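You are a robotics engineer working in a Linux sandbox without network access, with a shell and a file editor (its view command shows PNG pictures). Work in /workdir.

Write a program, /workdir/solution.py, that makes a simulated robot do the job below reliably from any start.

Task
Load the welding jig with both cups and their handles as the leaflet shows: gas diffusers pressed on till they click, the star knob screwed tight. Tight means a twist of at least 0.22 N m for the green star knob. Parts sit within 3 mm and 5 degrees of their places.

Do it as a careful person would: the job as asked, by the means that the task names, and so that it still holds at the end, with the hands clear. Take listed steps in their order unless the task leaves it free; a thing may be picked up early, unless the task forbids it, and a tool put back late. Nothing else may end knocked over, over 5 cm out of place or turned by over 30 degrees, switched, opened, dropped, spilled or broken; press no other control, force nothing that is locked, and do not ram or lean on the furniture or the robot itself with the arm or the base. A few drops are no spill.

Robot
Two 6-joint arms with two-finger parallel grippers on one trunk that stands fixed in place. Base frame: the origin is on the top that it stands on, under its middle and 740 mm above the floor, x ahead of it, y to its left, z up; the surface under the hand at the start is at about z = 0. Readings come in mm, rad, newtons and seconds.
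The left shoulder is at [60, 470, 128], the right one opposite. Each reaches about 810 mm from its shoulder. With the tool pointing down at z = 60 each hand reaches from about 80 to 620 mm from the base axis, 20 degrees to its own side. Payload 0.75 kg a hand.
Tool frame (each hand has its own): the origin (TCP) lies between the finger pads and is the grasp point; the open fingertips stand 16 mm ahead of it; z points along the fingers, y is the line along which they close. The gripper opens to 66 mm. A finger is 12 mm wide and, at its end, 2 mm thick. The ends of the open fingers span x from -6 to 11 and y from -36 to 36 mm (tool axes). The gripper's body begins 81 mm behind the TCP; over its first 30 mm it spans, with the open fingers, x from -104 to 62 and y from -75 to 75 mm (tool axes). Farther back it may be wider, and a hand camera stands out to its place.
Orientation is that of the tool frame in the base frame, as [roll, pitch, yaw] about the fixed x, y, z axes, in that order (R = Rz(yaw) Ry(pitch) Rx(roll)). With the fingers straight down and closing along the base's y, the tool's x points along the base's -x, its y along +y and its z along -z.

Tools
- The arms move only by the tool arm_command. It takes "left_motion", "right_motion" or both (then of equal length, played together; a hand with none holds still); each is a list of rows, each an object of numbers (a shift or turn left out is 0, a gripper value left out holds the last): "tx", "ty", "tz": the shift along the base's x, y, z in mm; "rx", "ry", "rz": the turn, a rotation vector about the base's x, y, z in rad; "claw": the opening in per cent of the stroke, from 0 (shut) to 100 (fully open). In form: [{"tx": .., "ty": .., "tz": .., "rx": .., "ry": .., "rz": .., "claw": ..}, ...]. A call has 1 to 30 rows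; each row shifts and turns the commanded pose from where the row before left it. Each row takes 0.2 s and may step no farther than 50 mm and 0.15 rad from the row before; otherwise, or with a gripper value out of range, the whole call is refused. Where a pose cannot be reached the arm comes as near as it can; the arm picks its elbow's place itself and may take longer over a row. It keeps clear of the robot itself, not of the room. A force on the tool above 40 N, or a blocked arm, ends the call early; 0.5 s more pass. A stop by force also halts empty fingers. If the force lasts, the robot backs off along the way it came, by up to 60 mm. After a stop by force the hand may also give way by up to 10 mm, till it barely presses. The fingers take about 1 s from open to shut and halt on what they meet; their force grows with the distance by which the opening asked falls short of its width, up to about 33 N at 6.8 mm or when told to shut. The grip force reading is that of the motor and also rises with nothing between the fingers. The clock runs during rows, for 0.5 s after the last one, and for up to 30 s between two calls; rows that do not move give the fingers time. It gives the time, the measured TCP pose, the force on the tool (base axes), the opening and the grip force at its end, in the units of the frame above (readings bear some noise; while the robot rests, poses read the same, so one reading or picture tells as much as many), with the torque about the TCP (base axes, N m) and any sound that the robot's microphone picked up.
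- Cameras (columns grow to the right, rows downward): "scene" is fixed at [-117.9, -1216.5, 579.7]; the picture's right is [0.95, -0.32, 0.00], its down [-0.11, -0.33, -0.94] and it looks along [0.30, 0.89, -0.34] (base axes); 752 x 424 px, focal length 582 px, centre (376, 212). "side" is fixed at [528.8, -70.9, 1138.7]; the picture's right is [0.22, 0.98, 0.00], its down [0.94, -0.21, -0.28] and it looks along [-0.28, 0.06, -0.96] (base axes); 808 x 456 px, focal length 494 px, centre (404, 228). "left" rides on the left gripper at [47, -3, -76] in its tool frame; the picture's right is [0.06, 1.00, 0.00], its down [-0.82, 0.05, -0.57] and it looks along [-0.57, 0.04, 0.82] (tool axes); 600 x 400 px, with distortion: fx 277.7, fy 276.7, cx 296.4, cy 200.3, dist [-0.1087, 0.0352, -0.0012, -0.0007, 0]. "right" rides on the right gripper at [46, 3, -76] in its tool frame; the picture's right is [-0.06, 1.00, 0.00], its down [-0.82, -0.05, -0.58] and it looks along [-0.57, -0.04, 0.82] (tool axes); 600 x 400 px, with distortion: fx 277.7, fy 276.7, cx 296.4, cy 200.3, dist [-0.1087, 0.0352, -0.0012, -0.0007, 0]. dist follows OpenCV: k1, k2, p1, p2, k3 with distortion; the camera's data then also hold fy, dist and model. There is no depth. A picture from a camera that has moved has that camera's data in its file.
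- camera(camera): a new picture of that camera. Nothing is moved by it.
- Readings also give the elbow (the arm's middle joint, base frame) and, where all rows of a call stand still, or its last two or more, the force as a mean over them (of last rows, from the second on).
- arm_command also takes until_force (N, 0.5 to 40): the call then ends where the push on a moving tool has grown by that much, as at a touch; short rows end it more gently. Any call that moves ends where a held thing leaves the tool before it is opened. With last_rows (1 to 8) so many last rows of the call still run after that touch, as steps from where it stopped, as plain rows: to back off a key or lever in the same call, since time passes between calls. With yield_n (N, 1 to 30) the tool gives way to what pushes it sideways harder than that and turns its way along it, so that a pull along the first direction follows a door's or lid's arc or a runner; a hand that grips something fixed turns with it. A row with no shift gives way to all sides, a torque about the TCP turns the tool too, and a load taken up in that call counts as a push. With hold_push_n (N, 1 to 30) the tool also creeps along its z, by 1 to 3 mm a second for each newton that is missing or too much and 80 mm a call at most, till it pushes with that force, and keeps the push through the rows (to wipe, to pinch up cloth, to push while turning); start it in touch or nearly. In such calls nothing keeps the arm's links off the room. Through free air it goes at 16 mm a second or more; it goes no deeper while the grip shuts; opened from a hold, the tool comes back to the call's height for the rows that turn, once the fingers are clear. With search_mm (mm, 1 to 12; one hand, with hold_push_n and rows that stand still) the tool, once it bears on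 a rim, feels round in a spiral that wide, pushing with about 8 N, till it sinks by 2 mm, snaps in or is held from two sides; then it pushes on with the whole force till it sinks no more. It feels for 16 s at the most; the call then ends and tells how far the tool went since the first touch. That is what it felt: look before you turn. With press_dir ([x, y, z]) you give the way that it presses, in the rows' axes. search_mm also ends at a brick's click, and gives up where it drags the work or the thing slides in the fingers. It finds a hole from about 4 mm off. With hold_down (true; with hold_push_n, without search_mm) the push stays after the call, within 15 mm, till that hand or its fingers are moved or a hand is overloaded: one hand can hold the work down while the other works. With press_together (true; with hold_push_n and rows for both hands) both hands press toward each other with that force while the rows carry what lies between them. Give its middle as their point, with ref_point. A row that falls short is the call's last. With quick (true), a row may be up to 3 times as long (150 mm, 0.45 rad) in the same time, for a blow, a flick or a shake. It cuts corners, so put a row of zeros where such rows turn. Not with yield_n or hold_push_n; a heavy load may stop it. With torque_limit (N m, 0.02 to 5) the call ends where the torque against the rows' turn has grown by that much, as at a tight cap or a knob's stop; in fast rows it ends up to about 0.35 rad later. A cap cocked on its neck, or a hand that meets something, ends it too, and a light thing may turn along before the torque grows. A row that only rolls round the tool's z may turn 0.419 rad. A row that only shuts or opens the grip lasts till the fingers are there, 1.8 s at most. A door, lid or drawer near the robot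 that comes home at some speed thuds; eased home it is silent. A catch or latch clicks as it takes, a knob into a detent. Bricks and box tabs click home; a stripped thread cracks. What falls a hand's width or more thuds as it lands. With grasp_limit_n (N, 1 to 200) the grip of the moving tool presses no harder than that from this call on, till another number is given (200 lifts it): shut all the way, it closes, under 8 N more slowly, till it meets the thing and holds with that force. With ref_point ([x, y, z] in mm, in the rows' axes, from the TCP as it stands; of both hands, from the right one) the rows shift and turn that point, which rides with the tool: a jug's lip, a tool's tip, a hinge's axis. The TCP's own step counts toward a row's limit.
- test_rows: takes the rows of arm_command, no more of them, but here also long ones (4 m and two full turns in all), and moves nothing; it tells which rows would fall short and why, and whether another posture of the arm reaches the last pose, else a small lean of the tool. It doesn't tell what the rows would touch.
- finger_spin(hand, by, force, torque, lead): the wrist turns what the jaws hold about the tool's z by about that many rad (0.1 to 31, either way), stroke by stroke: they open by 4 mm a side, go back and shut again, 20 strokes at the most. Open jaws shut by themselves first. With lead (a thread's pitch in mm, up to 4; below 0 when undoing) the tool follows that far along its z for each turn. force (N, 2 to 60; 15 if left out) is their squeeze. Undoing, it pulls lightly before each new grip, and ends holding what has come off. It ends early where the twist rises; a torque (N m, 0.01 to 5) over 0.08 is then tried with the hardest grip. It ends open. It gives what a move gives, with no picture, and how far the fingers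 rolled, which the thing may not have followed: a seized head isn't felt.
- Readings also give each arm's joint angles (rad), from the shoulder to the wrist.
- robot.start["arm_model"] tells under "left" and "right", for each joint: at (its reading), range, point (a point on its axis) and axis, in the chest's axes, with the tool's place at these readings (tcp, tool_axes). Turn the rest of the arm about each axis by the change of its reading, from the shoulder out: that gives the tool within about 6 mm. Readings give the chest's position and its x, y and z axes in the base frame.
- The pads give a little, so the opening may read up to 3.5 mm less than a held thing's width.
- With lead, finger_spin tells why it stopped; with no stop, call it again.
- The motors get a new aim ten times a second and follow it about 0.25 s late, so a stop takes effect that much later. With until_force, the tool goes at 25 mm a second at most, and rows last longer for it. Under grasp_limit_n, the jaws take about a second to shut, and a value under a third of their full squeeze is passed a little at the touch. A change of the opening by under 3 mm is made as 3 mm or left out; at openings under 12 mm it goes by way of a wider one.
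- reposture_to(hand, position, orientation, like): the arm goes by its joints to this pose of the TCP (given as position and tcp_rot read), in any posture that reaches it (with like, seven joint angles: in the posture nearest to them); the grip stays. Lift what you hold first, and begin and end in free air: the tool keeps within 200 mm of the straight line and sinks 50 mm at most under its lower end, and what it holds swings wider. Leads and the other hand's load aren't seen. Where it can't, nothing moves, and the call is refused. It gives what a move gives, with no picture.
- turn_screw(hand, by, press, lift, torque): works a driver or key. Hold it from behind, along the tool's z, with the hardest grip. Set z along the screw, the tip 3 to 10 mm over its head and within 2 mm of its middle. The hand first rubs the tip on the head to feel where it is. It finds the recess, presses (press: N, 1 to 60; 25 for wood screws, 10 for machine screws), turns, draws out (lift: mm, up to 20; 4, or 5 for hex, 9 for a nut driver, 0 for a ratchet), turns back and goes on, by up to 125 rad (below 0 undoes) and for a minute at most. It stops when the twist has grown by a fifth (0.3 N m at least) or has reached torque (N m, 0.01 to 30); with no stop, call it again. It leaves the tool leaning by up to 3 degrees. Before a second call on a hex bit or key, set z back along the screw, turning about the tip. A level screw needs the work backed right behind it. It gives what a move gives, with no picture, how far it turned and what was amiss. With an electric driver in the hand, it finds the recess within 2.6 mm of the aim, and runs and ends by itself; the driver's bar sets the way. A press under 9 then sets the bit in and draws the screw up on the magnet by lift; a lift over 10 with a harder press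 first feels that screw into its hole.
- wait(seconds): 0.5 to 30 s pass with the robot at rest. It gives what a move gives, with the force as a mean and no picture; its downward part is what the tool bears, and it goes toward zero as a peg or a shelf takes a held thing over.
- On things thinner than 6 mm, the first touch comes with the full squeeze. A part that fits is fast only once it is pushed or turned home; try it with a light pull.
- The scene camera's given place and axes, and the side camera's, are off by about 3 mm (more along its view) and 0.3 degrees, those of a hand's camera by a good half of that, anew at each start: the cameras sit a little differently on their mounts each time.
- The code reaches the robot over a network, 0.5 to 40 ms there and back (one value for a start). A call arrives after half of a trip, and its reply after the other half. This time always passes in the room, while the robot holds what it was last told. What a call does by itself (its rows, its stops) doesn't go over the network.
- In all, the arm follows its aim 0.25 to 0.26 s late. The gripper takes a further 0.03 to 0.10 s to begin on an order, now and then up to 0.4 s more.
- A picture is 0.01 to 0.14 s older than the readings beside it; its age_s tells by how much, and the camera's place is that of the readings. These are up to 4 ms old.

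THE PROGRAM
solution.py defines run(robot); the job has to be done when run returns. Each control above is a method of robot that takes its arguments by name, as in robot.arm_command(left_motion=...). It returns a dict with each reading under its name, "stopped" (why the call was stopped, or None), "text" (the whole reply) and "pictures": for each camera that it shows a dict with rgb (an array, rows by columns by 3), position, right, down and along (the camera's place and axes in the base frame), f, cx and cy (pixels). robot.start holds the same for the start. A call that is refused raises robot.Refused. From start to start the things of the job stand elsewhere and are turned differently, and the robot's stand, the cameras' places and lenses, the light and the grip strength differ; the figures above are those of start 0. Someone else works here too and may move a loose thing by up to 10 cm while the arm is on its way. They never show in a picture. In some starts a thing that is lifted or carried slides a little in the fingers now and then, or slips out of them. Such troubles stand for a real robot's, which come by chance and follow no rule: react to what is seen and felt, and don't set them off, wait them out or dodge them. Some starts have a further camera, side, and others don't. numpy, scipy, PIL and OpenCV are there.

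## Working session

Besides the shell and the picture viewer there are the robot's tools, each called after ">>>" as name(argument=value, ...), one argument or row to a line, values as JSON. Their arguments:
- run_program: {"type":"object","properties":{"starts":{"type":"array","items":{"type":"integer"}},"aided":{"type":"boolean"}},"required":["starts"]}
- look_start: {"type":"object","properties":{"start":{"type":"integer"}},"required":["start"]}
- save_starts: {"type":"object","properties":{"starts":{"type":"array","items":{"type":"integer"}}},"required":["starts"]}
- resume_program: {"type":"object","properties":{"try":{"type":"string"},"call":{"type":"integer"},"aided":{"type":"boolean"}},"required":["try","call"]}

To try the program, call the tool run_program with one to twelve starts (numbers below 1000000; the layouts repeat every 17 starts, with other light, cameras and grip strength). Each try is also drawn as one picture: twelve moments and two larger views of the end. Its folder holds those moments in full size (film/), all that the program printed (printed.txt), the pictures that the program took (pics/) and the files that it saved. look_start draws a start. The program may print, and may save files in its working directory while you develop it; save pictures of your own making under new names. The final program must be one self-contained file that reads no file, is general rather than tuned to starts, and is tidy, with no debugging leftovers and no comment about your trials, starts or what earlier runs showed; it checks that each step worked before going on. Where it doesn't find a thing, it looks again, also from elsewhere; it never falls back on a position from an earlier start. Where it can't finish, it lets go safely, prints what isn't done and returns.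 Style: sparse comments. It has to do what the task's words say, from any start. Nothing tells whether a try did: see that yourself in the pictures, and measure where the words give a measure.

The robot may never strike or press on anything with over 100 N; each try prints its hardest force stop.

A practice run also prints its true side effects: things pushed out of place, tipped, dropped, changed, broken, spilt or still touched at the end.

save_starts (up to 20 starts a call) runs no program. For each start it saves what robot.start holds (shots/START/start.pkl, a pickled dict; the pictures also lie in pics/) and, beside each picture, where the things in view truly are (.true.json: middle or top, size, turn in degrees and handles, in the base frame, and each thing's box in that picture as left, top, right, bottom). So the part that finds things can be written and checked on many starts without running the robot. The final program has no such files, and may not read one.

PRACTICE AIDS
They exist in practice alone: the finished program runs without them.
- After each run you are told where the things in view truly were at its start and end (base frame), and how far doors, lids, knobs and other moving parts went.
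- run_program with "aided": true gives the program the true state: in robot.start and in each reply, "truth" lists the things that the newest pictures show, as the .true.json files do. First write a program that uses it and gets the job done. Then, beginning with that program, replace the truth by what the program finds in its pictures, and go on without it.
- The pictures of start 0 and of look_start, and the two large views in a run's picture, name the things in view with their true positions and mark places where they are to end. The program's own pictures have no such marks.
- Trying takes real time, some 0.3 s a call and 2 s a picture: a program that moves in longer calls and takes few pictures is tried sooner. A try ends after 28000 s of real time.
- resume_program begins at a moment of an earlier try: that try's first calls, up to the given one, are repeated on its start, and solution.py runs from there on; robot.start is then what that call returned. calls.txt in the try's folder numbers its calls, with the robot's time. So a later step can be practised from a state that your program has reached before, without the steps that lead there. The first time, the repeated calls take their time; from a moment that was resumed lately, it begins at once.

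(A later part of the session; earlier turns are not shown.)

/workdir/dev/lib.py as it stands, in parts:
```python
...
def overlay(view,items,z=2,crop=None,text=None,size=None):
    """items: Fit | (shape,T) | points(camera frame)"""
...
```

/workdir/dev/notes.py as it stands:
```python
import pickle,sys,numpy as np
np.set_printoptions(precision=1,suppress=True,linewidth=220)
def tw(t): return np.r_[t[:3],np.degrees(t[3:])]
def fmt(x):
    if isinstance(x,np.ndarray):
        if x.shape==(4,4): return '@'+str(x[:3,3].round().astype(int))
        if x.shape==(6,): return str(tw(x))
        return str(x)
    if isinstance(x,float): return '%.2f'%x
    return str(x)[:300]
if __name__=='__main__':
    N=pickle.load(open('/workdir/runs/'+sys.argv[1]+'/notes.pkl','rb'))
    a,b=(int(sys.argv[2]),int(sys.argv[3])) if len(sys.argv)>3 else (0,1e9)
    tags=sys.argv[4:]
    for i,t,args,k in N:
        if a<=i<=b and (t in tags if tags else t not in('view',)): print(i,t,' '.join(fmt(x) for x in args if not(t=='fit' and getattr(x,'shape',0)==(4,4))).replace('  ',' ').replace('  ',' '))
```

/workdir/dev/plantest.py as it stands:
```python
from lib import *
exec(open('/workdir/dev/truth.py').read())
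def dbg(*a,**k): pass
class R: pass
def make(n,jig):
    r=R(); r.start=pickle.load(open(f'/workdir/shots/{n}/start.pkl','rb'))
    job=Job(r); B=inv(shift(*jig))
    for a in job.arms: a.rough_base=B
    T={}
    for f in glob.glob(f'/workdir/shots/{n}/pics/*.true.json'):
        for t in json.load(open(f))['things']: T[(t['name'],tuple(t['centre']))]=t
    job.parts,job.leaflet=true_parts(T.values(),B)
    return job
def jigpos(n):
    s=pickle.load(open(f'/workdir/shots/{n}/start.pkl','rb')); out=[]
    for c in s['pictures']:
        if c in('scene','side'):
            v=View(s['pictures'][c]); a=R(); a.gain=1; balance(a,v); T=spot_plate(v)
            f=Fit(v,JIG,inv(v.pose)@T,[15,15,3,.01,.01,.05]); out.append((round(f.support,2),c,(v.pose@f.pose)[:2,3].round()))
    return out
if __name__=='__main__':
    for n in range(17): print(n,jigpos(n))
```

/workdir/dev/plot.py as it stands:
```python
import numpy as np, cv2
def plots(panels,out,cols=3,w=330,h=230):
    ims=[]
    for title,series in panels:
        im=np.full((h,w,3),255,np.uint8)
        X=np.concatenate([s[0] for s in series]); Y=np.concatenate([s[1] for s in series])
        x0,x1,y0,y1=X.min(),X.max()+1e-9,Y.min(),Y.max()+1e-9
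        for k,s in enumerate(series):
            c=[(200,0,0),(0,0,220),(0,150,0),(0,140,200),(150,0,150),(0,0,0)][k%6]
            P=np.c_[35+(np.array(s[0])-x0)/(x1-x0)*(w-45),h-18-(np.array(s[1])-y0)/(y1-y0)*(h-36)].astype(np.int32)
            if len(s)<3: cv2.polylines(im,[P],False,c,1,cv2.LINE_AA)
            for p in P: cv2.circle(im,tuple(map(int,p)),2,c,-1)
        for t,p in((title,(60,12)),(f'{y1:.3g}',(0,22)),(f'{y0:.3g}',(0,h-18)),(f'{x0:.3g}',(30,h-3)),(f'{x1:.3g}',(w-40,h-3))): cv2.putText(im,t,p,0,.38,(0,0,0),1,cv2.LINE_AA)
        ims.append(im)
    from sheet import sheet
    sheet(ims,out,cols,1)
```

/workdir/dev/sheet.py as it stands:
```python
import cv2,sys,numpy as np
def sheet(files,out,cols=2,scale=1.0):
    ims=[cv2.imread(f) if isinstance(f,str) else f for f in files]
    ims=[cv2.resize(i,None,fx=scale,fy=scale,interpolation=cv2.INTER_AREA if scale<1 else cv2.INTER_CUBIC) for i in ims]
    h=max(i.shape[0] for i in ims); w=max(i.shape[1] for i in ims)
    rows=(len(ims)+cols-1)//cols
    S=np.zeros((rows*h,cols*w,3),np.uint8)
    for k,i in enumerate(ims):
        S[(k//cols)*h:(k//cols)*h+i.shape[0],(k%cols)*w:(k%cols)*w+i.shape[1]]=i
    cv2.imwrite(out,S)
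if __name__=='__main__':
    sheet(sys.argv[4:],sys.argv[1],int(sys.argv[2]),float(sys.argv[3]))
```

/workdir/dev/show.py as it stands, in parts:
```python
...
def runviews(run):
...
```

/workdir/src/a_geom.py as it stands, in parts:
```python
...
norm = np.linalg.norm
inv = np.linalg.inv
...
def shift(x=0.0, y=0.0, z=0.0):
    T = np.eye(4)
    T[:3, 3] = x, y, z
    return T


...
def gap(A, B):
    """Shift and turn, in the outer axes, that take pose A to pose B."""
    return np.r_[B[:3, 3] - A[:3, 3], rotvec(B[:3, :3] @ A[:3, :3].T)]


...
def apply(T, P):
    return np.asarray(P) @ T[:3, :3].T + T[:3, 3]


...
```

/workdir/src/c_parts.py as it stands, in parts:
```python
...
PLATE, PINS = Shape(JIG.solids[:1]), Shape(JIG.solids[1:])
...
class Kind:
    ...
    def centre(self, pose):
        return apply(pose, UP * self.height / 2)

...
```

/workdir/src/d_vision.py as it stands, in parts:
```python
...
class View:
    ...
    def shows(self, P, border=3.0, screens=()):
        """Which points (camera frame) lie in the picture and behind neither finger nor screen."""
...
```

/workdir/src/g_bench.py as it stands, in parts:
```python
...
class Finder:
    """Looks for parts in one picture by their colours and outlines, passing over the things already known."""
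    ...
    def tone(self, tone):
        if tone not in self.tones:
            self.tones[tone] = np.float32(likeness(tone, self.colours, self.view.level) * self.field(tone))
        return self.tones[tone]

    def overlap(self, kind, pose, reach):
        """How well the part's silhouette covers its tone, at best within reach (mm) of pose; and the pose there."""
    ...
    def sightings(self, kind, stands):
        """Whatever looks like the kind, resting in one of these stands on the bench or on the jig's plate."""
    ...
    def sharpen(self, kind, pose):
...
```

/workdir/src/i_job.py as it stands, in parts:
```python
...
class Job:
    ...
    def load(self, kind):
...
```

```bash
cd /workdir/dev; python3 notes.py 026_start45 0 2000 seen likeliest trouble | cut -c1-220; cat show.py | head -80; cat surveytest.py
```

```text
55 seen copper nest 1.76 @[ 165 -123 0]
55 seen copper nest 0.97 @[-62 479 0]
55 seen blue handle block 1.58 @[170 162 0]
55 seen blue handle block 1.27 @[ 77 -207 0]
55 seen gas diffuser 1.79 @[ 95 240 0]
55 seen gas diffuser 0.79 @[ -27 -449 0]
55 seen steel cup 1.35 @[-91 220 0]
55 seen steel cup 0.91 @[361 371 0]
55 seen steel cup 0.83 @[359 558 0]
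55 seen steel cup 0.60 @[399 459 0]
55 seen steel cup 0.33 @[ 441 -197 0]
55 seen cup handle 0.82 @[ 70 322 0]
55 seen cup handle 0.58 @[ -15 -272 0]
55 seen cup handle 0.37 @[416 423 0]
55 seen red pressure disc 1.81 @[ 247 -244 0]
55 seen red pressure disc 1.67 @[ 14 210 0]
55 seen grey clamp bar 1.29 @[139 44 0]
55 seen grey clamp bar 0.41 @[157 67 0]
55 seen brass collar 1.98 @[100 150 0]
55 seen brass collar 0.53 @[ -25 -454 0]
55 seen brass collar 0.42 @[100 239 0]
55 seen green star knob 1.11 @[ 132 -356 0]
85 seen steel cup 0.94 @[399 463 0]
85 seen steel cup 0.33 @[ 441 -197 0]
85 seen cup handle 0.70 @[ -15 -272 0]
323 seen steel cup 0.41219532 @[-399 35 25] 1.57
353 seen steel cup 0.41219532 @[-399 35 25] 1.57
353 seen steel cup 0.34 @[ 441 -196 0] 0.00
353 seen steel cup 0.30626664 @[ -10 -386 25] 1.57
383 seen steel cup 0.3952583 @[-34 133 25] 1.57
390 likeliest steel cup 3 [(0.29, 0.14, -1.0, 0.0, 0.0, -0.8, 0.6), (0.28, 0.13, -1.0, 0.0, 0.0, 1.0, 0.1), (0.28, 0.13, -1.0, 0.0, 0.0, -0.8, 0.5), (0.28, 0.13, -1.0, 0.0, 0.0, 1.0, -0.0), (0.28, 0.13, -1.0, 0.0, 0.0, -
390 seen steel cup 0.63708216 @[-265 -318 25] 1.57
404 likeliest steel cup 3 [(1.36, 0.46, -1.0, 0.0, 0.0, -0.3, 0.9), (1.34, 0.45, -1.0, 0.0, 0.0, -0.6, 0.8), (1.33, 0.45, -1.0, 0.0, 0.0, -0.4, 0.9), (1.33, 0.49, -1.0, 0.0, 0.0, 0.9, 0.4), (1.33, 0.48, -1.0, 0.0, 0.0, -
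404 seen steel cup 0.41219532 @[-399 35 25] 1.57
404 seen steel cup 0.34 @[ 441 -196 0] 0.00
404 seen steel cup 0.32750785 @[-359 147 25] 1.57
404 seen steel cup 0.30626664 @[ -10 -386 25] 1.57
435 seen steel cup 0.714219 @[517 333 25] 1.57
436 seen steel cup 0.3952583 @[-34 133 25] 1.57
436 seen steel cup 0.63708216 @[-265 -318 25] 1.57
436 seen steel cup 0.5628128 @[331 671 25] 1.57
436 seen steel cup 0.48302317 @[ 578 -513 25] 1.57
436 seen steel cup 0.45116568 @[221 759 25] 1.57
436 seen steel cup 0.41219532 @[-399 35 25] 1.57
436 seen steel cup 0.3962778 @[-304 -559 25] 1.57
436 seen steel cup 0.37 @[ 450 -308 0] 0.00
436 seen steel cup 0.34 @[ 441 -196 0] 0.00
436 seen steel cup 0.32750785 @[-359 147 25] 1.57
436 seen steel cup 0.30626664 @[ -10 -386 25] 1.57
from lib import *
KINDS={k.name:k for k in LEAFLET_ORDER}
def runviews(run):
    run='/workdir/runs/'+run
    L=pickle.load(open(run+'/log.pkl','rb')); N=pickle.load(open(run+'/notes.pkl','rb'))
    fs=sorted((f for f in glob.glob(run+'/pics/*.png') if '/000_' not in f),key=lambda f:int(os.path.basename(f).split('_')[0]))
    idx=[i for i,c in enumerate(L) if c[0]=='camera']
    fs=fs[-len(idx):]
    files=dict(zip(idx,fs))
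    def get(i):
        v=View(load(files[i])); v.notes=[(t,a) for j,t,a,k in N if j==i]; v.truth=L[i][2].get('truth'); v.name=L[i][1]['camera']
        for t,a in v.notes:
            if t=='view':
                v.pose,g,v.level,v.mount,v.opening,v.base=a; v.rgb*=g; v.screens=[(finger_screen(v.opening),inv(v.mount))]
        return v
    return idx,get,L,N
if __name__=='__main__':
    mode=sys.argv[1]; ims=[]
    for a in sys.argv[2:]:
        if 'start' in a: idx,get,L,N=runviews(a); continue
        for i in ([j for j in idx if int(a.split('-')[0])<=j<=int(a.split('-')[-1])]):
            v=get(i); fits=sorted([a for t,a in v.notes if t=='fit'],key=lambda a:a[1])
            items=[(KINDS[fits[-1][0]].shape,fits[-1][3])] if fits and 'f' in mode else []
            if 'j' in mode: items.append(Fit(v,JIG,inv(v.pose),[1e-3]*3+[1e-5]*3))
            if 'h' in mode and fits: items.append(Fit(v,KINDS[fits[-1][0]].shape,fits[-1][3],[1e-3]*3+[1e-5]*3))
            txt='%d '%i+('%.2f'%fits[-1][1] if fits else '')
            ims.append(overlay(v,items,crop='auto',size=390,text=txt) if 'c' in mode else overlay(v,items,z=.66 if 's' in mode else 2 if 'b' in mode else 1,text=txt))
    sheet(ims,'/workdir/pics/s.png',min(len(ims),4 if 'c' in mode or 's' in mode else 3 if len(ims)>4 else 2))
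from show import *
import plantest
from plantest import make
from plantest2 import JIGS
import lib
def dbg(*a,**k): pass
lib.dbg=dbg
for run in sys.argv[1:]:
    idx,get,L,N=runviews(run); n=int(run.split('start')[1])%17; job=make(n,JIGS[n]); truth=job.parts; job.parts=[]
    views=[get(i) for i,t,a,_ in N if t=='survey'][:14]
    job.scenery.append((LEAFLET,spot_leaflet(views)))
    finders=[Finder(v,job.things()) for v in views]; out=[]
    for kind in (LEAFLET_ORDER if not os.environ.get("K") else [eval(os.environ["K"])]):
        o=kind.name.split()[-1][:4]+':'
        for p in gather(finders,kind,kind.stands):
            ok=any(t.kind is kind and norm(gap(t.pose,p.pose)[:2])<20 for t in truth)
            if kind is CUP and has_handle(finders,p.pose): o+=' M%.2f'%p.quality+'!'*ok+'(%d,%d)'%tuple(p.pose[:2,3]+JIGS[n]); job.scenery.append((MUG,p.pose))
            elif not job.is_loose_part(finders,p): o+=' V!'*ok
            else:
                o+=(' %.2f' if ok else ' (%.2f)')%p.quality
                if ok: job.parts.append(p)
        out.append(o)
    print(run,' '.join(out))
```

View /workdir/runs/026_start45/film.png

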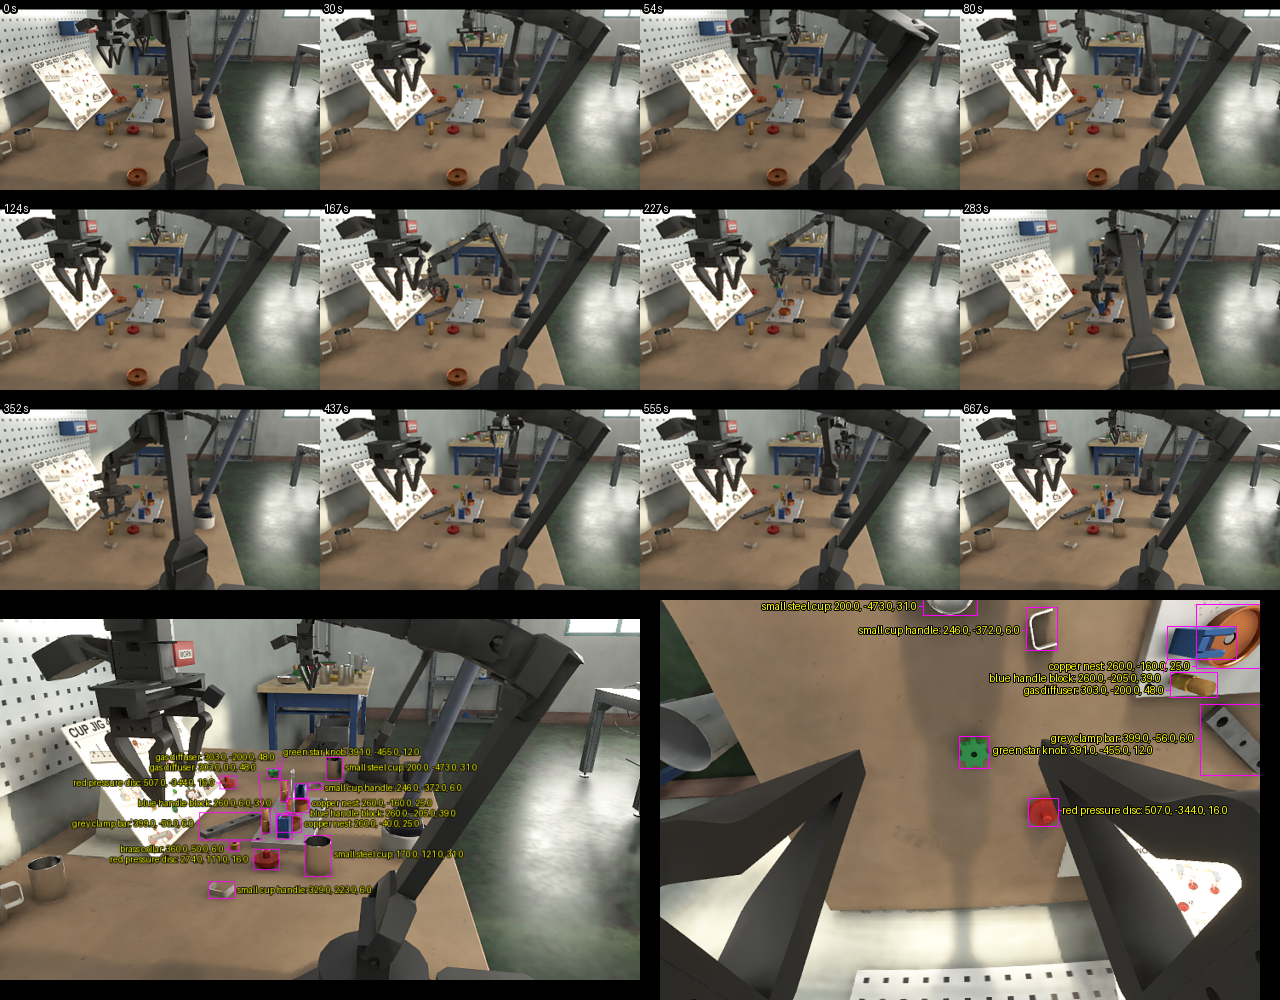

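```bash
cd /workdir/dev; export OMP_NUM_THREADS=1; cat lib.py; cat > cupsee.py <<'E'
from show import *
import lib
lib.dbg=lambda *a,**k:None
run=sys.argv[1]; pose=shift(*map(float,sys.argv[2].split(','))); a,b=map(int,sys.argv[3:5]); kind=eval(os.environ.get('K','CUP'))
idx,get,L,N=runviews(run); ims=[]
for i in idx:
    if not a<=i<=b: continue
    v=get(i)
    if not v.shows(apply(inv(v.pose),kind.centre(pose))[None])[0] or norm(gap(v.pose,pose)[:3])>600: continue
    f=Finder(v,[(PLATE,np.eye(4))]); s=f.sharpen(kind,pose); o=f.overlap(kind,pose,5)[0]
    seen=[p for p in f.sightings(kind,kind.stands) if norm(gap(p.pose,pose)[:2])<40]
    print(i,v.name,round(v.level),[a[1] for t,a in v.notes if t=='view'],'ov %.2f q %.2f'%(o,s.quality),[round(float(p.quality),2) for p in seen])
    P=[apply(inv(v.pose)@pose,kind.shape.corners[::12])]
    ims.append(overlay(v,P,crop='auto',size=190,text='%d %.2f %.2f'%(i,o,s.quality)))
    v.rgb=np.dstack([f.tone(kind.tone)*255]*3); ims.append(overlay(v,P,crop='auto',size=190))
sheet(ims[:40],'/workdir/pics/s.png',8)
E
python3 cupsee.py 026_start45 -60,-373 0 90
```

```text
import glob,json,pickle,sys,os,time
sys.path.insert(0,'/workdir/dev')
for f in sorted(glob.glob('/workdir/src/[a-y]_*.py')): exec(compile(open(f).read(),f,'exec'))
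from sheet import sheet
from plot import plots
np.set_printoptions(precision=2,suppress=True,linewidth=200)
def load(png):
    d=json.load(open(png[:-4]+'.json')); d['rgb']=cv2.imread(png)[...,::-1].copy(); return d
def runpics(run):
    """(file, picture dict, last reading, truth) for each camera call"""
    L=pickle.load(open(run+'/log.pkl','rb'))
    fs=sorted((f for f in glob.glob(run+'/pics/*.png') if '/000_' not in f),key=lambda f:int(os.path.basename(f).split('_')[0])); out=[]; last=L[0][2]
    for name,kw,r in L[1:]:
        if name=='camera': out.append((fs[len(out)],kw['camera'],last,r.get('truth')))
        elif 'left_position' in r: last=r
    return out
def readpose(r,side):
    T=shift(*r[side+'_position']); T[:3,:3]=Rotation.from_euler('xyz',r[side+'_tcp_rot']).as_matrix(); return T
def overlay(view,items,z=2,crop=None,text=None,size=None):
    """items: Fit | (shape,T) | points(camera frame)"""
    pts=[]
    for it in items:
        if isinstance(it,Fit):
            if hasattr(it,'trace'): pts+=[(u,(0,255,0) if h else (0,0,255)) for u,h in zip(view.project(apply(it.pose,it.trace.points)),it.hit)]
        elif isinstance(it,tuple): pts+=[(u,(255,255,0)) for u in Trace(view,it[0],it[1],1).uv]
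        else: pts+=[(u,(255,0,255)) for u in view.project(it)]
    if crop=='auto' and pts:
        U=np.array([p[0] for p in pts]); c=(U.min(0)+U.max(0))/2; r=(U.max(0)-U.min(0)).max()/2+8; crop=(c[0]-r,c[1]-r,c[0]+r,c[1]+r)
    if crop is None or crop=='auto': crop=(0,0,*view.size)
    if size: z=size/(crop[2]-crop[0])
    M=np.array([[z,0,-z*crop[0]],[0,z,-z*crop[1]]],float)
    im=cv2.warpAffine(np.clip(view.rgb[...,::-1],0,255).astype('u1'),M,(round(z*(crop[2]-crop[0])),round(z*(crop[3]-crop[1]))),flags=cv2.INTER_CUBIC)
    for u,c in pts:
        if np.abs(u).max()<5000: cv2.circle(im,tuple(int(v) for v in np.round((M@np.r_[u,1])*16)),12,c,-1,cv2.LINE_AA,4)
    if text: cv2.putText(im,text,(3,13),0,.42,(255,255,255),1,cv2.LINE_AA)
    return im
23 right 114 [array([1.01, 1.  , 1.01], dtype=float32)] ov 0.00 q 0.00 []
73 right 114 [array([1.01, 1.  , 1.01], dtype=float32)] ov 0.64 q 0.60 []
85 right 114 [array([1.01, 1.  , 1.01], dtype=float32)] ov 0.61 q 0.59 []
```

View /workdir/pics/s.png

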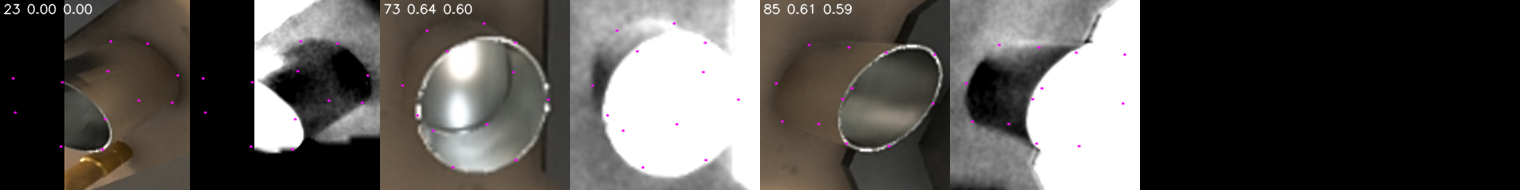

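```bash
cd /workdir/dev; export OMP_NUM_THREADS=1; python3 notes.py 026_start49 0 2000 seen likeliest trouble move hover check | cut -c1-200 | head -70
```

```text
55 seen copper nest 1.24 @[274 288 0]
55 seen copper nest 1.04 @[-152 -357 0]
55 seen blue handle block 1.26 @[ 70 222 0]
55 seen blue handle block 1.04 @[ -43 -377 0]
55 seen blue handle block 0.41 @[310 751 0]
55 seen blue handle block 0.37 @[-92 713 0]
55 seen gas diffuser 1.48 @[ -87 -157 0]
55 seen gas diffuser 0.91 @[-89 260 0]
55 seen steel cup 1.56 @[-163 -227 0]
55 seen steel cup 0.88 @[362 368 0]
55 seen steel cup 0.83 @[-47 473 0]
55 seen steel cup 0.82 @[402 458 0]
55 seen steel cup 0.73 @[363 561 0]
55 seen cup handle 1.13 @[ 94 -279 0]
55 seen cup handle 0.95 @[130 217 0]
55 seen cup handle 0.32 @[ 113 -107 0]
55 seen red pressure disc 1.98 @[ 260 -407 0]
55 seen red pressure disc 1.30 @[-181 176 0]
55 seen grey clamp bar 1.85 @[ 104 -163 0]
55 seen grey clamp bar 0.46 @[ 411 -712 0]
55 seen grey clamp bar 0.43 @[ 99 -213 0]
55 seen grey clamp bar 0.31 @[ 94 -235 0]
55 seen grey clamp bar 0.30 @[ 311 -844 0]
55 seen brass collar 1.67 @[105 -22 0]
55 seen brass collar 0.38 @[ -87 -160 0]
55 seen brass collar 0.36 @[-91 261 0]
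55 seen green star knob 1.63 @[ 231 -310 0]
56 move copper nest left 0.98 True @[-5 0 19] @[274 288 0] @[ 0 60 16]
59 hover copper nest 1.00 0.89684516 0.00 [ 0. -0.3 2. -0. -0. 0. ]
61 hover copper nest 1.00 0.9058979 0.00 [ 0.1 0.2 -0.2 0. -0. -0. ]
83 check copper nest 1.00 [ 0.2 -0.4 0.2 0.1 0.1 0. ]
84 move copper nest right 0.98 True @[-5 0 19] @[-152 -357 0] @[ 0 -60 16]
87 hover copper nest 0.00 0.0 0.00 [-10.9 -3.1 -0. 0. -0. 0. ]
87 trouble the copper nest does not lie where it did
96 seen copper nest 0.91 @[ -92 -282 0] 0.00
96 move copper nest right 1.08 True @[-5 0 19] @[ -92 -282 0] @[ 0 -60 16]
98 hover copper nest 1.00 0.89062536 0.00 [ 0.4 0.3 0.2 0. 0. -0. ]
100 hover copper nest 1.00 0.8756829 0.00 [ 0.1 0.1 -0.4 0. 0. -0. ]
117 check copper nest 1.00 [-0. -0.2 0.1 -0.1 0. 0. ]
117 move blue handle block right 0.79 True @[ 8 0 24] @[ -43 -377 0] @[ 0 -105 16]
120 hover blue handle block 0.98 0.84752434 0.16 [ 0.1 -0.1 -0.4 -0. -0. 0.1]
122 hover blue handle block 0.99 0.8403213 0.16 [-0.1 0. -0. -0. 0. -0. ]
141 check blue handle block 0.98 [-0. 0.4 -0.2 0.2 -0.3 -0. ]
141 move blue handle block left 1.66 True @[ 8 0 24] @[ 70 222 0] @[ 0 105 16]
144 hover blue handle block 0.98 0.8214559 0.16 [-0.9 0.4 0.9 0. -0. -0. ]
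146 hover blue handle block 0.97 0.8253032 0.16 [ 0.1 0.2 0.1 0. -0. -0. ]
164 check blue handle block 0.94 [-0.3 0.5 -0. 0.1 0. -0.3]
193 move gas diffuser left 1.70 True @[-5 0 19] @[-89 260 0] @[ 43 100 21]
195 hover gas diffuser 0.79 0.8573092 0.00 [-0.1 0.7 0. -0. -0. -0. ]
220 check gas diffuser 0.88 [-0. 0.1 0.6 0.2 -0.4 -0. ]
230 move gas diffuser right 2.37 True @[-5 0 19] @[ -87 -157 0] @[ 43 -100 21]
233 hover gas diffuser 0.78 0.8736056 0.00 [-0.7 -0.5 -0.1 0. -0. 0. ]
261 check gas diffuser 0.92 [ 0.1 0.1 0.2 0.2 -0.2 -0. ]
277 move steel cup left 0.11 True @[-3 0 50] @[-47 473 0] @[ 0 60 26]
280 hover steel cup 0.93 0.83992314 0.00 [-1. -0. 1. 0. -0. -0.]
282 hover steel cup 0.91 0.8608473 0.00 [ 0.2 0.2 0.2 0. -0. 0. ]
302 check steel cup 0.70 [-0.1 -0.3 0. 0. -0.3 -0. ]
310 move steel cup right 0.78 True @[-2 0 50] @[-163 -227 0] @[ 0 -60 26]
313 hover steel cup 0.78 0.89663744 0.00 [-1.2 -0.3 -0. -0. -0. -0. ]
315 hover steel cup 0.74 0.9199078 0.00 [-0. 0. -0.5 0. 0. -0. ]
331 trouble the steel cup is not at its seat
372 seen steel cup 0.7445438 @[460 696 25] 1.57
372 seen steel cup 0.66 @[361 561 0] 0.00
372 seen steel cup 0.4952693 @[ 34 -703 25] 1.57
372 seen steel cup 0.48428637 @[ 217 -750 25] 1.57
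402 seen steel cup 0.7445438 @[460 696 25] 1.57
402 seen steel cup 0.66 @[361 561 0] 0.00
402 seen steel cup 0.4952693 @[ 34 -703 25] 1.57
402 seen steel cup 0.48428637 @[ 217 -750 25] 1.57
402 seen steel cup 0.4160644 @[-388 -160 25] 1.57
```

```bash
cd /workdir/dev; export OMP_NUM_THREADS=1; python3 notes.py 026_start49 310 340 | cut -c1-200; python3 show.py hs 026_start49 313-340
```

```text
310 move steel cup right 0.78 True @[-2 0 50] @[-163 -227 0] @[ 0 -60 26]
313 jig right 0.47 57.31 [ 0. -0. 0. -0. 0. 0.]
313 fit steel cup 0.78 301.23 [-1.2 -0.3 -0.1 -0. -0. -0. ] 23.64
313 fit steel cup 0.78 301.25 [-0.7 0.2 -0. -0. -0. -0. ] 23.73
313 hover steel cup 0.78 0.89663744 0.00 [-1.2 -0.3 -0. -0. -0. -0. ]
315 jig right 0.45 55.44 [-0. 0. -0.1 0. -0. -0. ]
315 fit steel cup 0.74 355.55 [-0. 0. -0.5 0. 0. -0. ] 27.20
315 fit steel cup 0.74 355.56 [-0.4 0.5 -0.5 -0. -0. -0. ] 27.18
315 hover steel cup 0.74 0.9199078 0.00 [-0. 0. -0.5 0. 0. -0. ]
316 nudge [ 0.8 0.5 -1.4 0.2 -0.2 0.1]
317 nudge [ 0.3 0.1 -1.1 -0. -0. -0. ]
318 grip steel cup 48.40 [-0. -0.6 -1.2 -0.2 -0.1 -0. ]
320 jig right 0.59 44.38 [ 0. 0. 0. -0. 0. 0.]
320 fit steel cup 0.77 386.34 [ 0.2 1.2 0.2 0.8 -0.2 0. ] 27.87
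320 inhand steel cup 0.77 [-1.2 -0.2 0.1 0.2 -0.8 -0.1] 48.40
322 jig right 0.92 381.98 [ 0. -0.3 -0.1 -0. -0. 0. ]
322 fit steel cup 0.58 392.39 [ 0. 0.6 -0.1 0.5 0. -0. ] 21.58
322 fit steel cup 0.58 392.63 [ 0. 1. -0.1 0.8 0.1 -0. ] 21.94
322 fit steel cup 0.57 386.88 [ 0.1 1. 4.9 0.8 -0. -0. ] 19.98
322 fit steel cup 0.38 343.83 [ -0.1 -10.8 3.6 -11. 0.2 0.1] 11.88
322 fit steel cup 0.36 326.65 [ -0.2 -15. 3.6 -16.2 0.2 0.1] 8.04
322 fit steel cup 0.00 327.93 [ 0. 0. -0. -0. -0. -0.] 0.00
322 fit steel cup 0.00 333.69 [ 0. -0. -0. -0. -0. -0.] 0.00
322 fit steel cup 0.00 343.79 [ 0. -0. -0. -0. -0. -0.] 0.00
322 inhand steel cup 0.58 [-0.6 -0. 0.2 -0. -0.5 0. ] 48.40
324 jig right 0.86 447.37 [ 0.1 0.1 0. -0. -0. -0. ]
324 fit steel cup 0.51 386.40 [-0. -0.3 -0.1 -0.2 0. -0. ] 19.11
324 fit steel cup 0.51 386.33 [-0. -0.3 -0.1 -0.3 0. 0. ] 19.17
324 fit steel cup 0.47 369.57 [ 0. -3.9 3.1 -3.7 0. 0. ] 16.71
324 fit steel cup 0.40 338.39 [ -0.1 -11.7 3.4 -11.8 0.1 0. ] 10.98
324 fit steel cup 0.31 327.40 [ -0.1 -14.1 2.8 -15.5 0.1 0. ] 5.42
324 fit steel cup 0.00 328.07 [ 0. 0. -0. 0. -0. 0.] 0.00
324 fit steel cup 0.02 334.16 [ 0. -0.2 -0.1 0. 0. -0. ] 0.12
324 fit steel cup 0.00 348.89 [-0. -0. 0. 0. -0. 0.] 0.00
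324 inhand steel cup 0.51 [ 0.3 0. 0.1 -0. 0.2 0. ] 48.40
324 nudge [ 0.4 0. 0.8 0.4 -0. 0. ]
324 over [-0.4 -0. 10.2 -0.4 0. -0. ]
325 sink 2.50 [ 1.2 1.2 6.5 0.2 -0.3 -0.1]
326 sink 2.50 [-0.4 -0.2 2.7 -0.1 0. -0.3]
327 sink -1.50 [-0.2 0.2 -0.2 -0.2 0.1 -0.2]
328 jig right 0.87 432.48 [-0. 0.1 -0.1 -0. 0. 0. ]
328 fit steel cup 0.53 386.43 [-0. 0.1 -0. 0. 0. -0. ] 19.46
328 fit steel cup 0.53 386.43 [-0. 0.1 -0. 0.1 0. -0. ] 19.46
328 fit steel cup 0.54 386.35 [ 0. 0.2 4.9 0.1 -0. 0. ] 17.80
328 fit steel cup 0.40 337.83 [ -0.1 -11.6 3.4 -11.8 0.2 0. ] 11.48
328 fit steel cup 0.35 324.16 [ -0.2 -14.6 3.1 -16.1 0.2 0. ] 6.68
328 fit steel cup 0.04 329.99 [-0. 0.2 -0.3 1.1 0. -0. ] 0.27
328 fit steel cup 0.00 333.52 [ 0. -0.3 -0. -0.1 -0. 0. ] 0.00
328 fit steel cup 0.02 348.72 [ 0. -0.5 -0. -0.3 -0. 0. ] 0.14
328 inhand steel cup 0.53 [-0.1 0. 0. -0. -0. 0. ] 48.40
328 down [-0.2 0.3 -0.1 -0.1 0.1 -0.2]
331 jig right 0.93 411.35 [ 0. -0. 0.1 0. 0. -0. ]
331 fit steel cup 0.24 312.99 [-0.1 0. -0.3 0.6 -0.2 0. ] 4.90
331 fit steel cup 0.31 317.05 [-0.6 0.3 -2.8 1.2 0.2 0. ] 5.09
331 trouble the steel cup is not at its seat
335 jig right 0.93 322.88 [ 0.1 -0. 0. -0. 0. -0. ]
335 fit steel cup 0.15 226.63 [-0. -0.1 -0.4 0.6 -0.1 0. ] 2.06
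335 fit steel cup 0.15 231.95 [ 0.1 0.7 -0.4 2.2 -0.3 0. ] 2.20
338 jig left 0.94 366.53 [-0.4 0.1 -0.2 0. -0.1 0. ]
340 jig left 0.94 288.43 [ 0.1 0.2 0.1 -0. 0. -0. ]
```

View /workdir/pics/s.png

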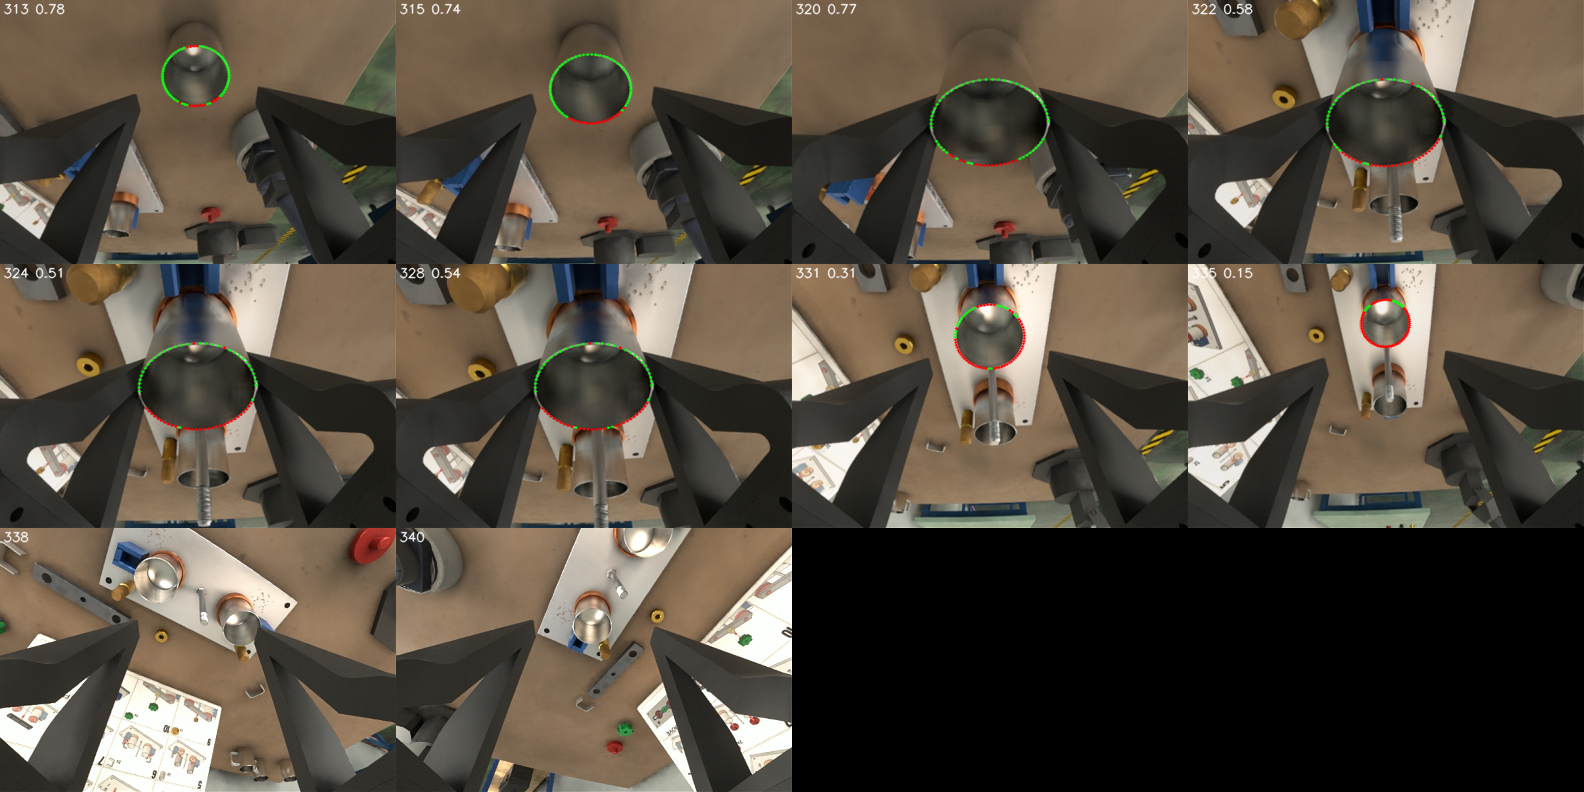

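```bash
cd /workdir/dev; export OMP_NUM_THREADS=1; cat stats.py; python3 stats.py 026; cat plantest2.py | head -12; python3 notes.py 026_start47 0 2000 trouble move | cut -c1-150 | grep -B1 -A1 trouble;  python3 notes.py 026_start46 100 200 trouble seen move hover| cut -c1-150 | grep -B2 -A2 trouble
```

```text
import sys,glob,pickle,collections,numpy as np
from notes import fmt
runs=sorted(r for a in sys.argv[1:] for r in glob.glob('/workdir/runs/'+a+'*'))
S=collections.defaultdict(list)
for r in runs:
    N=pickle.load(open(r+'/notes.pkl','rb')); n=r.split('start')[-1]
    for k,(i,t,a,_) in enumerate(N):
        if t=='hover':
            f=max([x[2] for x in N[max(k-30,0):k] if x[0]==i and x[1]=='fit'],key=lambda a:a[1]); S['hover',f[0]].append((f[1],n,i))
        if t in('inhand','check'): S[t,a[0]].append((a[1],n,i))
for k in sorted(S):
    v=sorted(S[k]); print(k[0],k[1].split()[-1],len(v),'med %.2f'%v[len(v)//2][0],' '.join('%.2f(%s:%d)'%x for x in v[:5]))
C=collections.defaultdict(list)
for r in runs:
    for i,t,a,_ in pickle.load(open(r+'/notes.pkl','rb')):
        if t=='check': C[a[0]].append(a[2]*[1,1,1,57.3,57.3,57.3])
        if t=='grip': C['grip '+a[0]].append(np.r_[a[2][:3],a[1],0,0])
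for k,v in C.items(): print(k,np.min(v,0),np.max(v,0))
check block 12 med 0.97 0.91(48:167) 0.93(46:186) 0.94(49:164) 0.95(45:244) 0.96(46:152)
check collar 4 med 0.81 0.73(44:474) 0.81(46:613) 0.81(47:549) 0.85(48:527)
check nest 12 med 1.00 0.93(44:142) 0.99(44:116) 0.99(48:139) 1.00(45:138) 1.00(45:195)
check handle 8 med 0.85 0.75(44:317) 0.76(44:382) 0.78(46:434) 0.81(46:378) 0.85(47:388)
check diffuser 12 med 0.91 0.83(44:236) 0.86(44:212) 0.87(46:243) 0.88(49:220) 0.88(45:287)
check knob 8 med 0.96 0.91(46:635) 0.94(46:690) 0.94(44:544) 0.96(44:496) 0.96(47:569)
check bar 4 med 0.91 0.88(48:487) 0.90(44:454) 0.91(47:526) 0.91(46:551)
check disc 8 med 1.00 0.96(47:474) 0.97(44:429) 0.99(46:490) 1.00(48:432) 1.00(44:405)
check cup 9 med 0.69 0.47(44:261) 0.57(46:357) 0.57(47:360) 0.60(47:336) 0.69(48:337)
hover block 27 med 0.97 0.00(46:155) 0.88(44:147) 0.88(44:145) 0.89(45:226) 0.90(48:148)
hover collar 8 med 0.90 0.80(46:594) 0.81(44:458) 0.82(44:456) 0.90(48:506) 0.90(46:596)
hover nest 25 med 1.00 0.00(49:87) 0.94(44:120) 0.99(44:122) 0.99(46:111) 1.00(44:98)
hover handle 22 med 0.91 0.70(47:371) 0.79(44:296) 0.80(44:294) 0.80(48:384) 0.82(47:369)
hover diffuser 12 med 0.86 0.75(44:187) 0.78(46:189) 0.79(49:195) 0.80(49:233) 0.84(47:255)
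hover knob 8 med 0.97 0.94(46:617) 0.94(46:615) 0.96(48:530) 0.96(44:476) 0.97(47:551)
hover bar 12 med 1.00 0.97(46:536) 0.98(47:508) 0.98(48:467) 0.98(48:465) 1.00(47:493)
hover disc 16 med 0.96 0.81(48:417) 0.85(44:386) 0.86(46:471) 0.87(46:512) 0.87(44:384)
hover cup 20 med 0.88 0.70(47:340) 0.71(47:338) 0.74(49:315) 0.78(49:313) 0.78(48:342)
inhand block 50 med 0.88 0.77(44:176) 0.78(46:142) 0.78(45:230) 0.78(46:149) 0.78(48:158)
inhand collar 16 med 0.88 0.67(46:610) 0.71(48:524) 0.73(44:471) 0.83(47:546) 0.83(46:604)
inhand nest 48 med 0.99 0.95(44:128) 0.96(44:132) 0.96(44:139) 0.97(45:183) 0.98(44:107)
inhand handle 38 med 0.87 0.45(46:368) 0.50(48:376) 0.58(46:375) 0.70(46:370) 0.75(46:366)
inhand diffuser 48 med 0.77 0.59(46:201) 0.61(49:242) 0.62(49:240) 0.62(44:194) 0.63(49:248)
inhand knob 16 med 0.95 0.89(46:624) 0.94(48:538) 0.94(44:493) 0.94(48:540) 0.94(48:544)
inhand bar 18 med 0.95 0.89(44:440) 0.92(46:543) 0.92(46:541) 0.93(44:451) 0.93(46:545)
inhand disc 32 med 0.92 0.82(48:453) 0.84(47:439) 0.84(48:455) 0.86(47:441) 0.87(47:471)
inhand cup 40 med 0.57 0.43(47:347) 0.45(47:357) 0.51(47:349) 0.51(49:324) 0.51(47:327)
grip copper nest [-0.7 -0.9 -1.1 57.1  0.   0. ] [ 1.   0.4  0.2 58.   0.   0. ]
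copper nest [-0.1 -0.4 -0.2 -0.1 -0.2 -0. ] [0.4 0.3 0.5 0.2 0.2 0. ]
grip blue handle block [-0.8 -0.5 -2.  25.2  0.   0. ] [ 1.   0.6  1.  29.1  0.   0. ]
blue handle block [-0.3 -0.6 -0.8 -0.3 -0.3 -0.6] [0.3 0.6 0.3 0.4 0.3 0.5]
grip gas diffuser [-0.9 -1.1 -1.3 17.   0.   0. ] [ 0.3  0.8  0.7 17.3  0.   0. ]
gas diffuser [-0.2 -0.2 -0.4 -0.2 -0.5 -0. ] [0.1 0.3 0.7 0.4 0.5 0. ]
grip steel cup [-0.7 -0.6 -1.3 48.4  0.   0. ] [ 0.5  0.7  0.2 49.   0.   0. ]
steel cup [-0.3 -0.5 -0.6 -0.6 -0.5 -0. ] [0.6 0.7 0.  0.4 0.8 0. ]
grip cup handle [-1.1 -0.8 -1.3  0.7  0.   0. ] [0.3 0.8 0.7 2.2 0.  0. ]
cup handle [-0.4 -0.8 -0.3 -0.6 -0.7 -1. ] [0.1 1.3 1.1 0.6 0.1 0.8]
grip red pressure disc [-0.6 -1.3 -2.1 12.8  0.   0. ] [ 1.1  0.7  1.2 13.   0.   0. ]
red pressure disc [ 0.  -0.4 -2.1 -0.5 -0.6 -0. ] [ 0.8  0.8 -0.2  0.4  0.4  0. ]
grip grey clamp bar [-0.5 -0.1 -1.1 25.8  0.   0. ] [ 0.6  1.2  0.7 26.   0.   0. ]
grey clamp bar [-0.3 -0.9 -0.7 -2.1 -0.  -0.5] [0.4 0.4 1.  1.4 0.3 0. ]
grip brass collar [-1.1 -0.8 -1.2 20.5  0.   0. ] [ 0.2  0.6  1.  20.9  0.   0. ]
brass collar [-0.7 -0.7 -0.2 -0.4 -0.4 -0. ] [-0.2  0.5  0.8  0.3 -0.2  0. ]
grip green star knob [-0.4 -0.1 -1.1 37.7  0.   0. ] [ 0.7  0.1  0.1 38.   0.   0. ]
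green star knob [-0.4 -0.2 -0.4 -0.4 -0.4 -0.3] [0.4 0.4 8.1 0.3 0.5 4.5]
from plantest import *
JIGS=[(310,-50),(309,-101),(206,2),(258,0),(257,51),(259,-96),(260,-55),(307,-51),(310,47),(305,-49),(311,-103),(259,-97),(258,-50),(310,-152),(208,50),(262,99),(209,52)]
def fake_allows(s,T,o):
    return norm((T@shift(z=-120))[:2,3]-s.foot[:2])+norm(T[:2,3]-s.foot[:2])>300
if __name__=='__main__':
  Arm.allows=fake_allows
  for n in map(int,sys.argv[1:]):
    job=make(n,JIGS[n]); job.scenery=[(LEAFLET,job.leaflet)] if job.leaflet is not None else []; t=time.time(); out=[]
    for kind in LEAFLET_ORDER:
        o=kind.name.split()[-1][:2]+':'
        for k in range(5):
            if not job.open_seats(kind): break
474 move grey clamp bar right 4.50 True @[ 8 0 15] @[179 196 0] @[ 0 0 98]
485 trouble the right arm stopped: stopped in row 5 (right hand): the force on the tool passed its limit at 40 N (the readings are from after the stop
489 move grey clamp bar right 4.82 True @[-8 0 15] @[178 197 0] @[ 0 0 98]
499 trouble the right arm stopped: stopped in row 5 (right hand): the force on the tool passed its limit at 40 N (the readings are from after the stop
503 move grey clamp bar left 4.82 True @[-8 0 15] @[179 200 0] @[ 0 0 98]
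152 move blue handle block left 0.81 True @[ 8 0 24] @[ 72 366 0] @[ 0 105 16]
155 hover blue handle block 0.00 0.0 -0.60 [-0. 0. 0. -0. 0. -0.]
155 trouble the blue handle block does not lie where it did
164 seen blue handle block 1.23 @[138 390 0] 0.00
164 move blue handle block left 0.81 True @[ 8 0 24] @[138 390 0] @[ 0 105 16]
```

```bash
cd /workdir/dev; export OMP_NUM_THREADS=1; cat trace.py; python3 trace.py 026_start47 480 490 | cut -c1-260; python3 - <<'E'
import pickle,numpy as np
L=pickle.load(open('/workdir/runs/026_start47/log.pkl','rb'))
for i in (483,485):
    print(L[i][2]['text'])
print(np.array([[r[k] for k in ('tx','ty','tz','rx','ry','rz')] for r in L[485][1]['right_motion']]).round(2))
E
python3 show.py s 026_start47 476-492
```

```text
from show import *
def trace(run,a,b):
    idx,get,L,N=runviews(run); last={}
    for i,(n,kw,r) in enumerate(L):
        if 'left_position' not in r: continue
        side='left' if 'left_motion' in kw or kw.get('hand')=='left' else 'right'
        T=readpose(r,side); S=np.array([60,470*(1 if side=='left' else -1),128.]); q=inverse(S,T)
        if a<=i<=b and side in last:
            rows=kw.get(side+'_motion',[]); c=np.array([[x.get(k,0) for k in('tx','ty','tz')] for x in rows]).sum(0)
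            snd=[l for l in r['text'].split('\n') if 'sound' in l.lower() or 'heard' in l.lower()]
            print(i,n[:3],side[0],len(rows),'cmd',np.round(c,1),'moved',np.round(gap(last[side][0],T)[:3],1),'dq',np.round((q-last[side][1])*1000,1),'F',r[side+'_ft_force'],'gap',r[side+'_finger_gap'],r['stopped'] or '',*snd)
        last[side]=T,q
if __name__=='__main__':
    for k in range(2,len(sys.argv),2): trace(sys.argv[1],int(sys.argv[k]),int(sys.argv[k+1]))
480 arm r 4 cmd [-0.5 -0.3 -2.9] moved [-2.2 -0.9 -5.6] dq [  1.3  -1.9  22.2   8.7 -13.9 -13.2] F [4.2, 3.8, 0.5] gap 39.8 
481 arm r 4 cmd [ 0.2 -0.   0.7] moved [-0.1 -0.6  1. ] dq [ 0.1 -6.2  8.7 -0.4 -5.   0.6] F [1.8, 0.5, -0.4] gap 39.8 
482 arm r 1 cmd [0. 0. 0.] moved [ 0.  -0.6  1. ] dq [-1.4  1.1 -6.9 -3.6 10.8  3.6] F [-5.5, -3.5, 1.1] gap 25.8 
483 arm r 6 cmd [-1.4 -1.3 25.9] moved [-1.3 -1.3 14.2] dq [ -0.4 -12.4 -31.4 -31.9  52.4  43.7] F [7.8, 6.4, -5.4] gap 25.8 
485 arm r 15 cmd [-179.8 -194.9  116.3] moved [-2.  -3.1 52.2] dq [  -2.7  -12.8 -166.2  -78.1  195.3  162.7] F [0.4, -0.5, -2.6] gap 25.8 stopped in row 5 (right hand): the force on the tool passed its limit at 40 N (the readings are from after the stop); the
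486 arm r 20 cmd [  5.5   6.1 -67.7] moved [  5.    7.6 -66.6] dq [   4.7   37.7  177.5  113.  -248.8 -205.7] F [8.6, 6.4, 2.8] gap 25.8 
487 arm r 1 cmd [0. 0. 0.] moved [ 0.3 -1.5 -1.5] dq [  0.2  -2.1   5.4 -10.2  -3.1   0. ] F [4.4, 3.2, 0.6] gap 40.0 
488 arm r 8 cmd [ -0.8 -41.1  48.2] moved [ -0.7 -42.5  44.1] dq [ -57.5 -181.6  197.1   21.8   22.6  -60.9] F [-1.3, -0.9, -1.7] gap 40.0 
489 rep r 0 cmd 0.0 moved [-0.7 -0.5 -1.4] dq [ 0.1  3.4 -4.7 -6.   8.6  8.4] F [-0.5, -1.8, 1.5] gap 40.0 
490 arm r 8 cmd [ 0.1 -1.3 22.9] moved [-1.6 -5.   9.1] dq [ -5.8 -29.5  24.7   1.2   5.5  -0.4] F [-2.1, -2.7, -1.8] gap 40.0 
clock: 596.1
left_position: [270.8, 470.7, 291.0]
left_tcp_rot: [3.124, 0.007, 3.1]
left_ft_force: [-0.6, 0.2, -0.1]
left_torque: [0.01, 0.01, -0.02]
left_finger_gap: 15.8
left_gripper_force: 0.0
left_joint angles: [0.014, -0.469, 0.0, 1.812, -0.017, 1.792, -0.031]
left_elbow: [-23.1, 471.0, 422.0]
right_position: [491.8, 33.5, 37.0]
right_tcp_rot: [-3.075, -0.721, 1.484]
right_ft_force: [7.8, 6.4, -5.4]
right_torque: [-0.06, 0.09, 0.08]
right_finger_gap: 25.8
right_gripper_force: 33.2
right_joint angles: [0.709, 0.949, 0.0, 0.85, 0.677, 0.949, 2.046]
right_elbow: [272.0, -289.0, 254.1]
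right joints allow a turn about the tool's z of: [0.873, -5.061]
chest position: [0.2, -0.1, 128.0]
chest axes: [[1.0, 0.0, -0.0001], [0.0, 1.0, 0.0], [0.0001, 0.0, 1.0]]
clock: 597.8
left_position: [270.8, 470.7, 291.0]
left_tcp_rot: [3.124, 0.007, 3.1]
left_ft_force: [0.4, -0.4, 0.4]
left_torque: [0.01, 0.02, 0.01]
left_finger_gap: 15.8
left_gripper_force: 0.0
left_joint angles: [0.014, -0.469, 0.0, 1.812, -0.017, 1.792, -0.031]
left_elbow: [-23.1, 471.0, 422.0]
right_position: [489.8, 30.4, 89.2]
right_tcp_rot: [-3.016, -0.679, 1.445]
right_ft_force: [0.4, -0.5, -2.6]
right_torque: [-0.04, 0.15, 0.1]
right_finger_gap: 25.8
right_gripper_force: 32.9
right_joint angles: [0.705, 0.939, 0.0, 0.679, 0.597, 1.147, 2.211]
right_elbow: [271.1, -290.1, 257.0]
right joints allow a turn about the tool's z of: [0.698, -5.236]
chest position: [0.2, -0.1, 128.0]
chest axes: [[1.0, 0.0, -0.0001], [0.0, 1.0, 0.0], [0.0001, 0.0, 1.0]]
stops so far: 1, the hardest at 40 N
stopped in row 5 (right hand): the force on the tool passed its limit at 40 N (the readings are from after the stop); the commanded pose is now the measured one
[[-1.000e+00 -6.600e-01  4.354e+01 -0.000e+00 -1.000e-02  1.000e-02]
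 [-2.320e+00 -1.270e+00  3.807e+01  0.000e+00 -0.000e+00  1.000e-02]
 [-8.200e-01 -2.060e+00  3.816e+01  4.000e-02 -3.000e-02 -1.000e-02]
 [-1.300e+00 -1.920e+00  3.714e+01  3.000e-02 -3.000e-02 -1.000e-02]
 [-2.706e+01 -2.737e+01 -8.830e+00 -9.000e-02  7.000e-02  3.000e-02]
 [-2.406e+01 -2.588e+01 -2.040e+00  1.000e-02 -0.000e+00 -1.000e-02]
 [-2.497e+01 -2.723e+01 -2.950e+00 -0.000e+00 -0.000e+00 -0.000e+00]
 [-2.496e+01 -2.738e+01 -2.730e+00 -0.000e+00 -0.000e+00 -0.000e+00]
 [-2.490e+01 -2.751e+01 -2.490e+00 -0.000e+00 -0.000e+00 -0.000e+00]
 [-2.483e+01 -2.762e+01 -2.240e+00 -0.000e+00 -0.000e+00 -0.000e+00]
 [-2.475e+01 -2.772e+01 -1.980e+00 -0.000e+00 -0.000e+00  0.000e+00]
 [ 1.580e+00  5.700e-01 -2.379e+01 -1.000e-02  2.000e-02 -0.000e+00]
 [ 0.000e+00  0.000e+00  0.000e+00  0.000e+00  0.000e+00  0.000e+00]
 [ 0.000e+00  0.000e+00  0.000e+00  0.000e+00  0.000e+00  0.000e+00]
 [-3.500e-01  1.120e+00  6.390e+00  1.000e-02 -1.000e-02  0.000e+00]]
```

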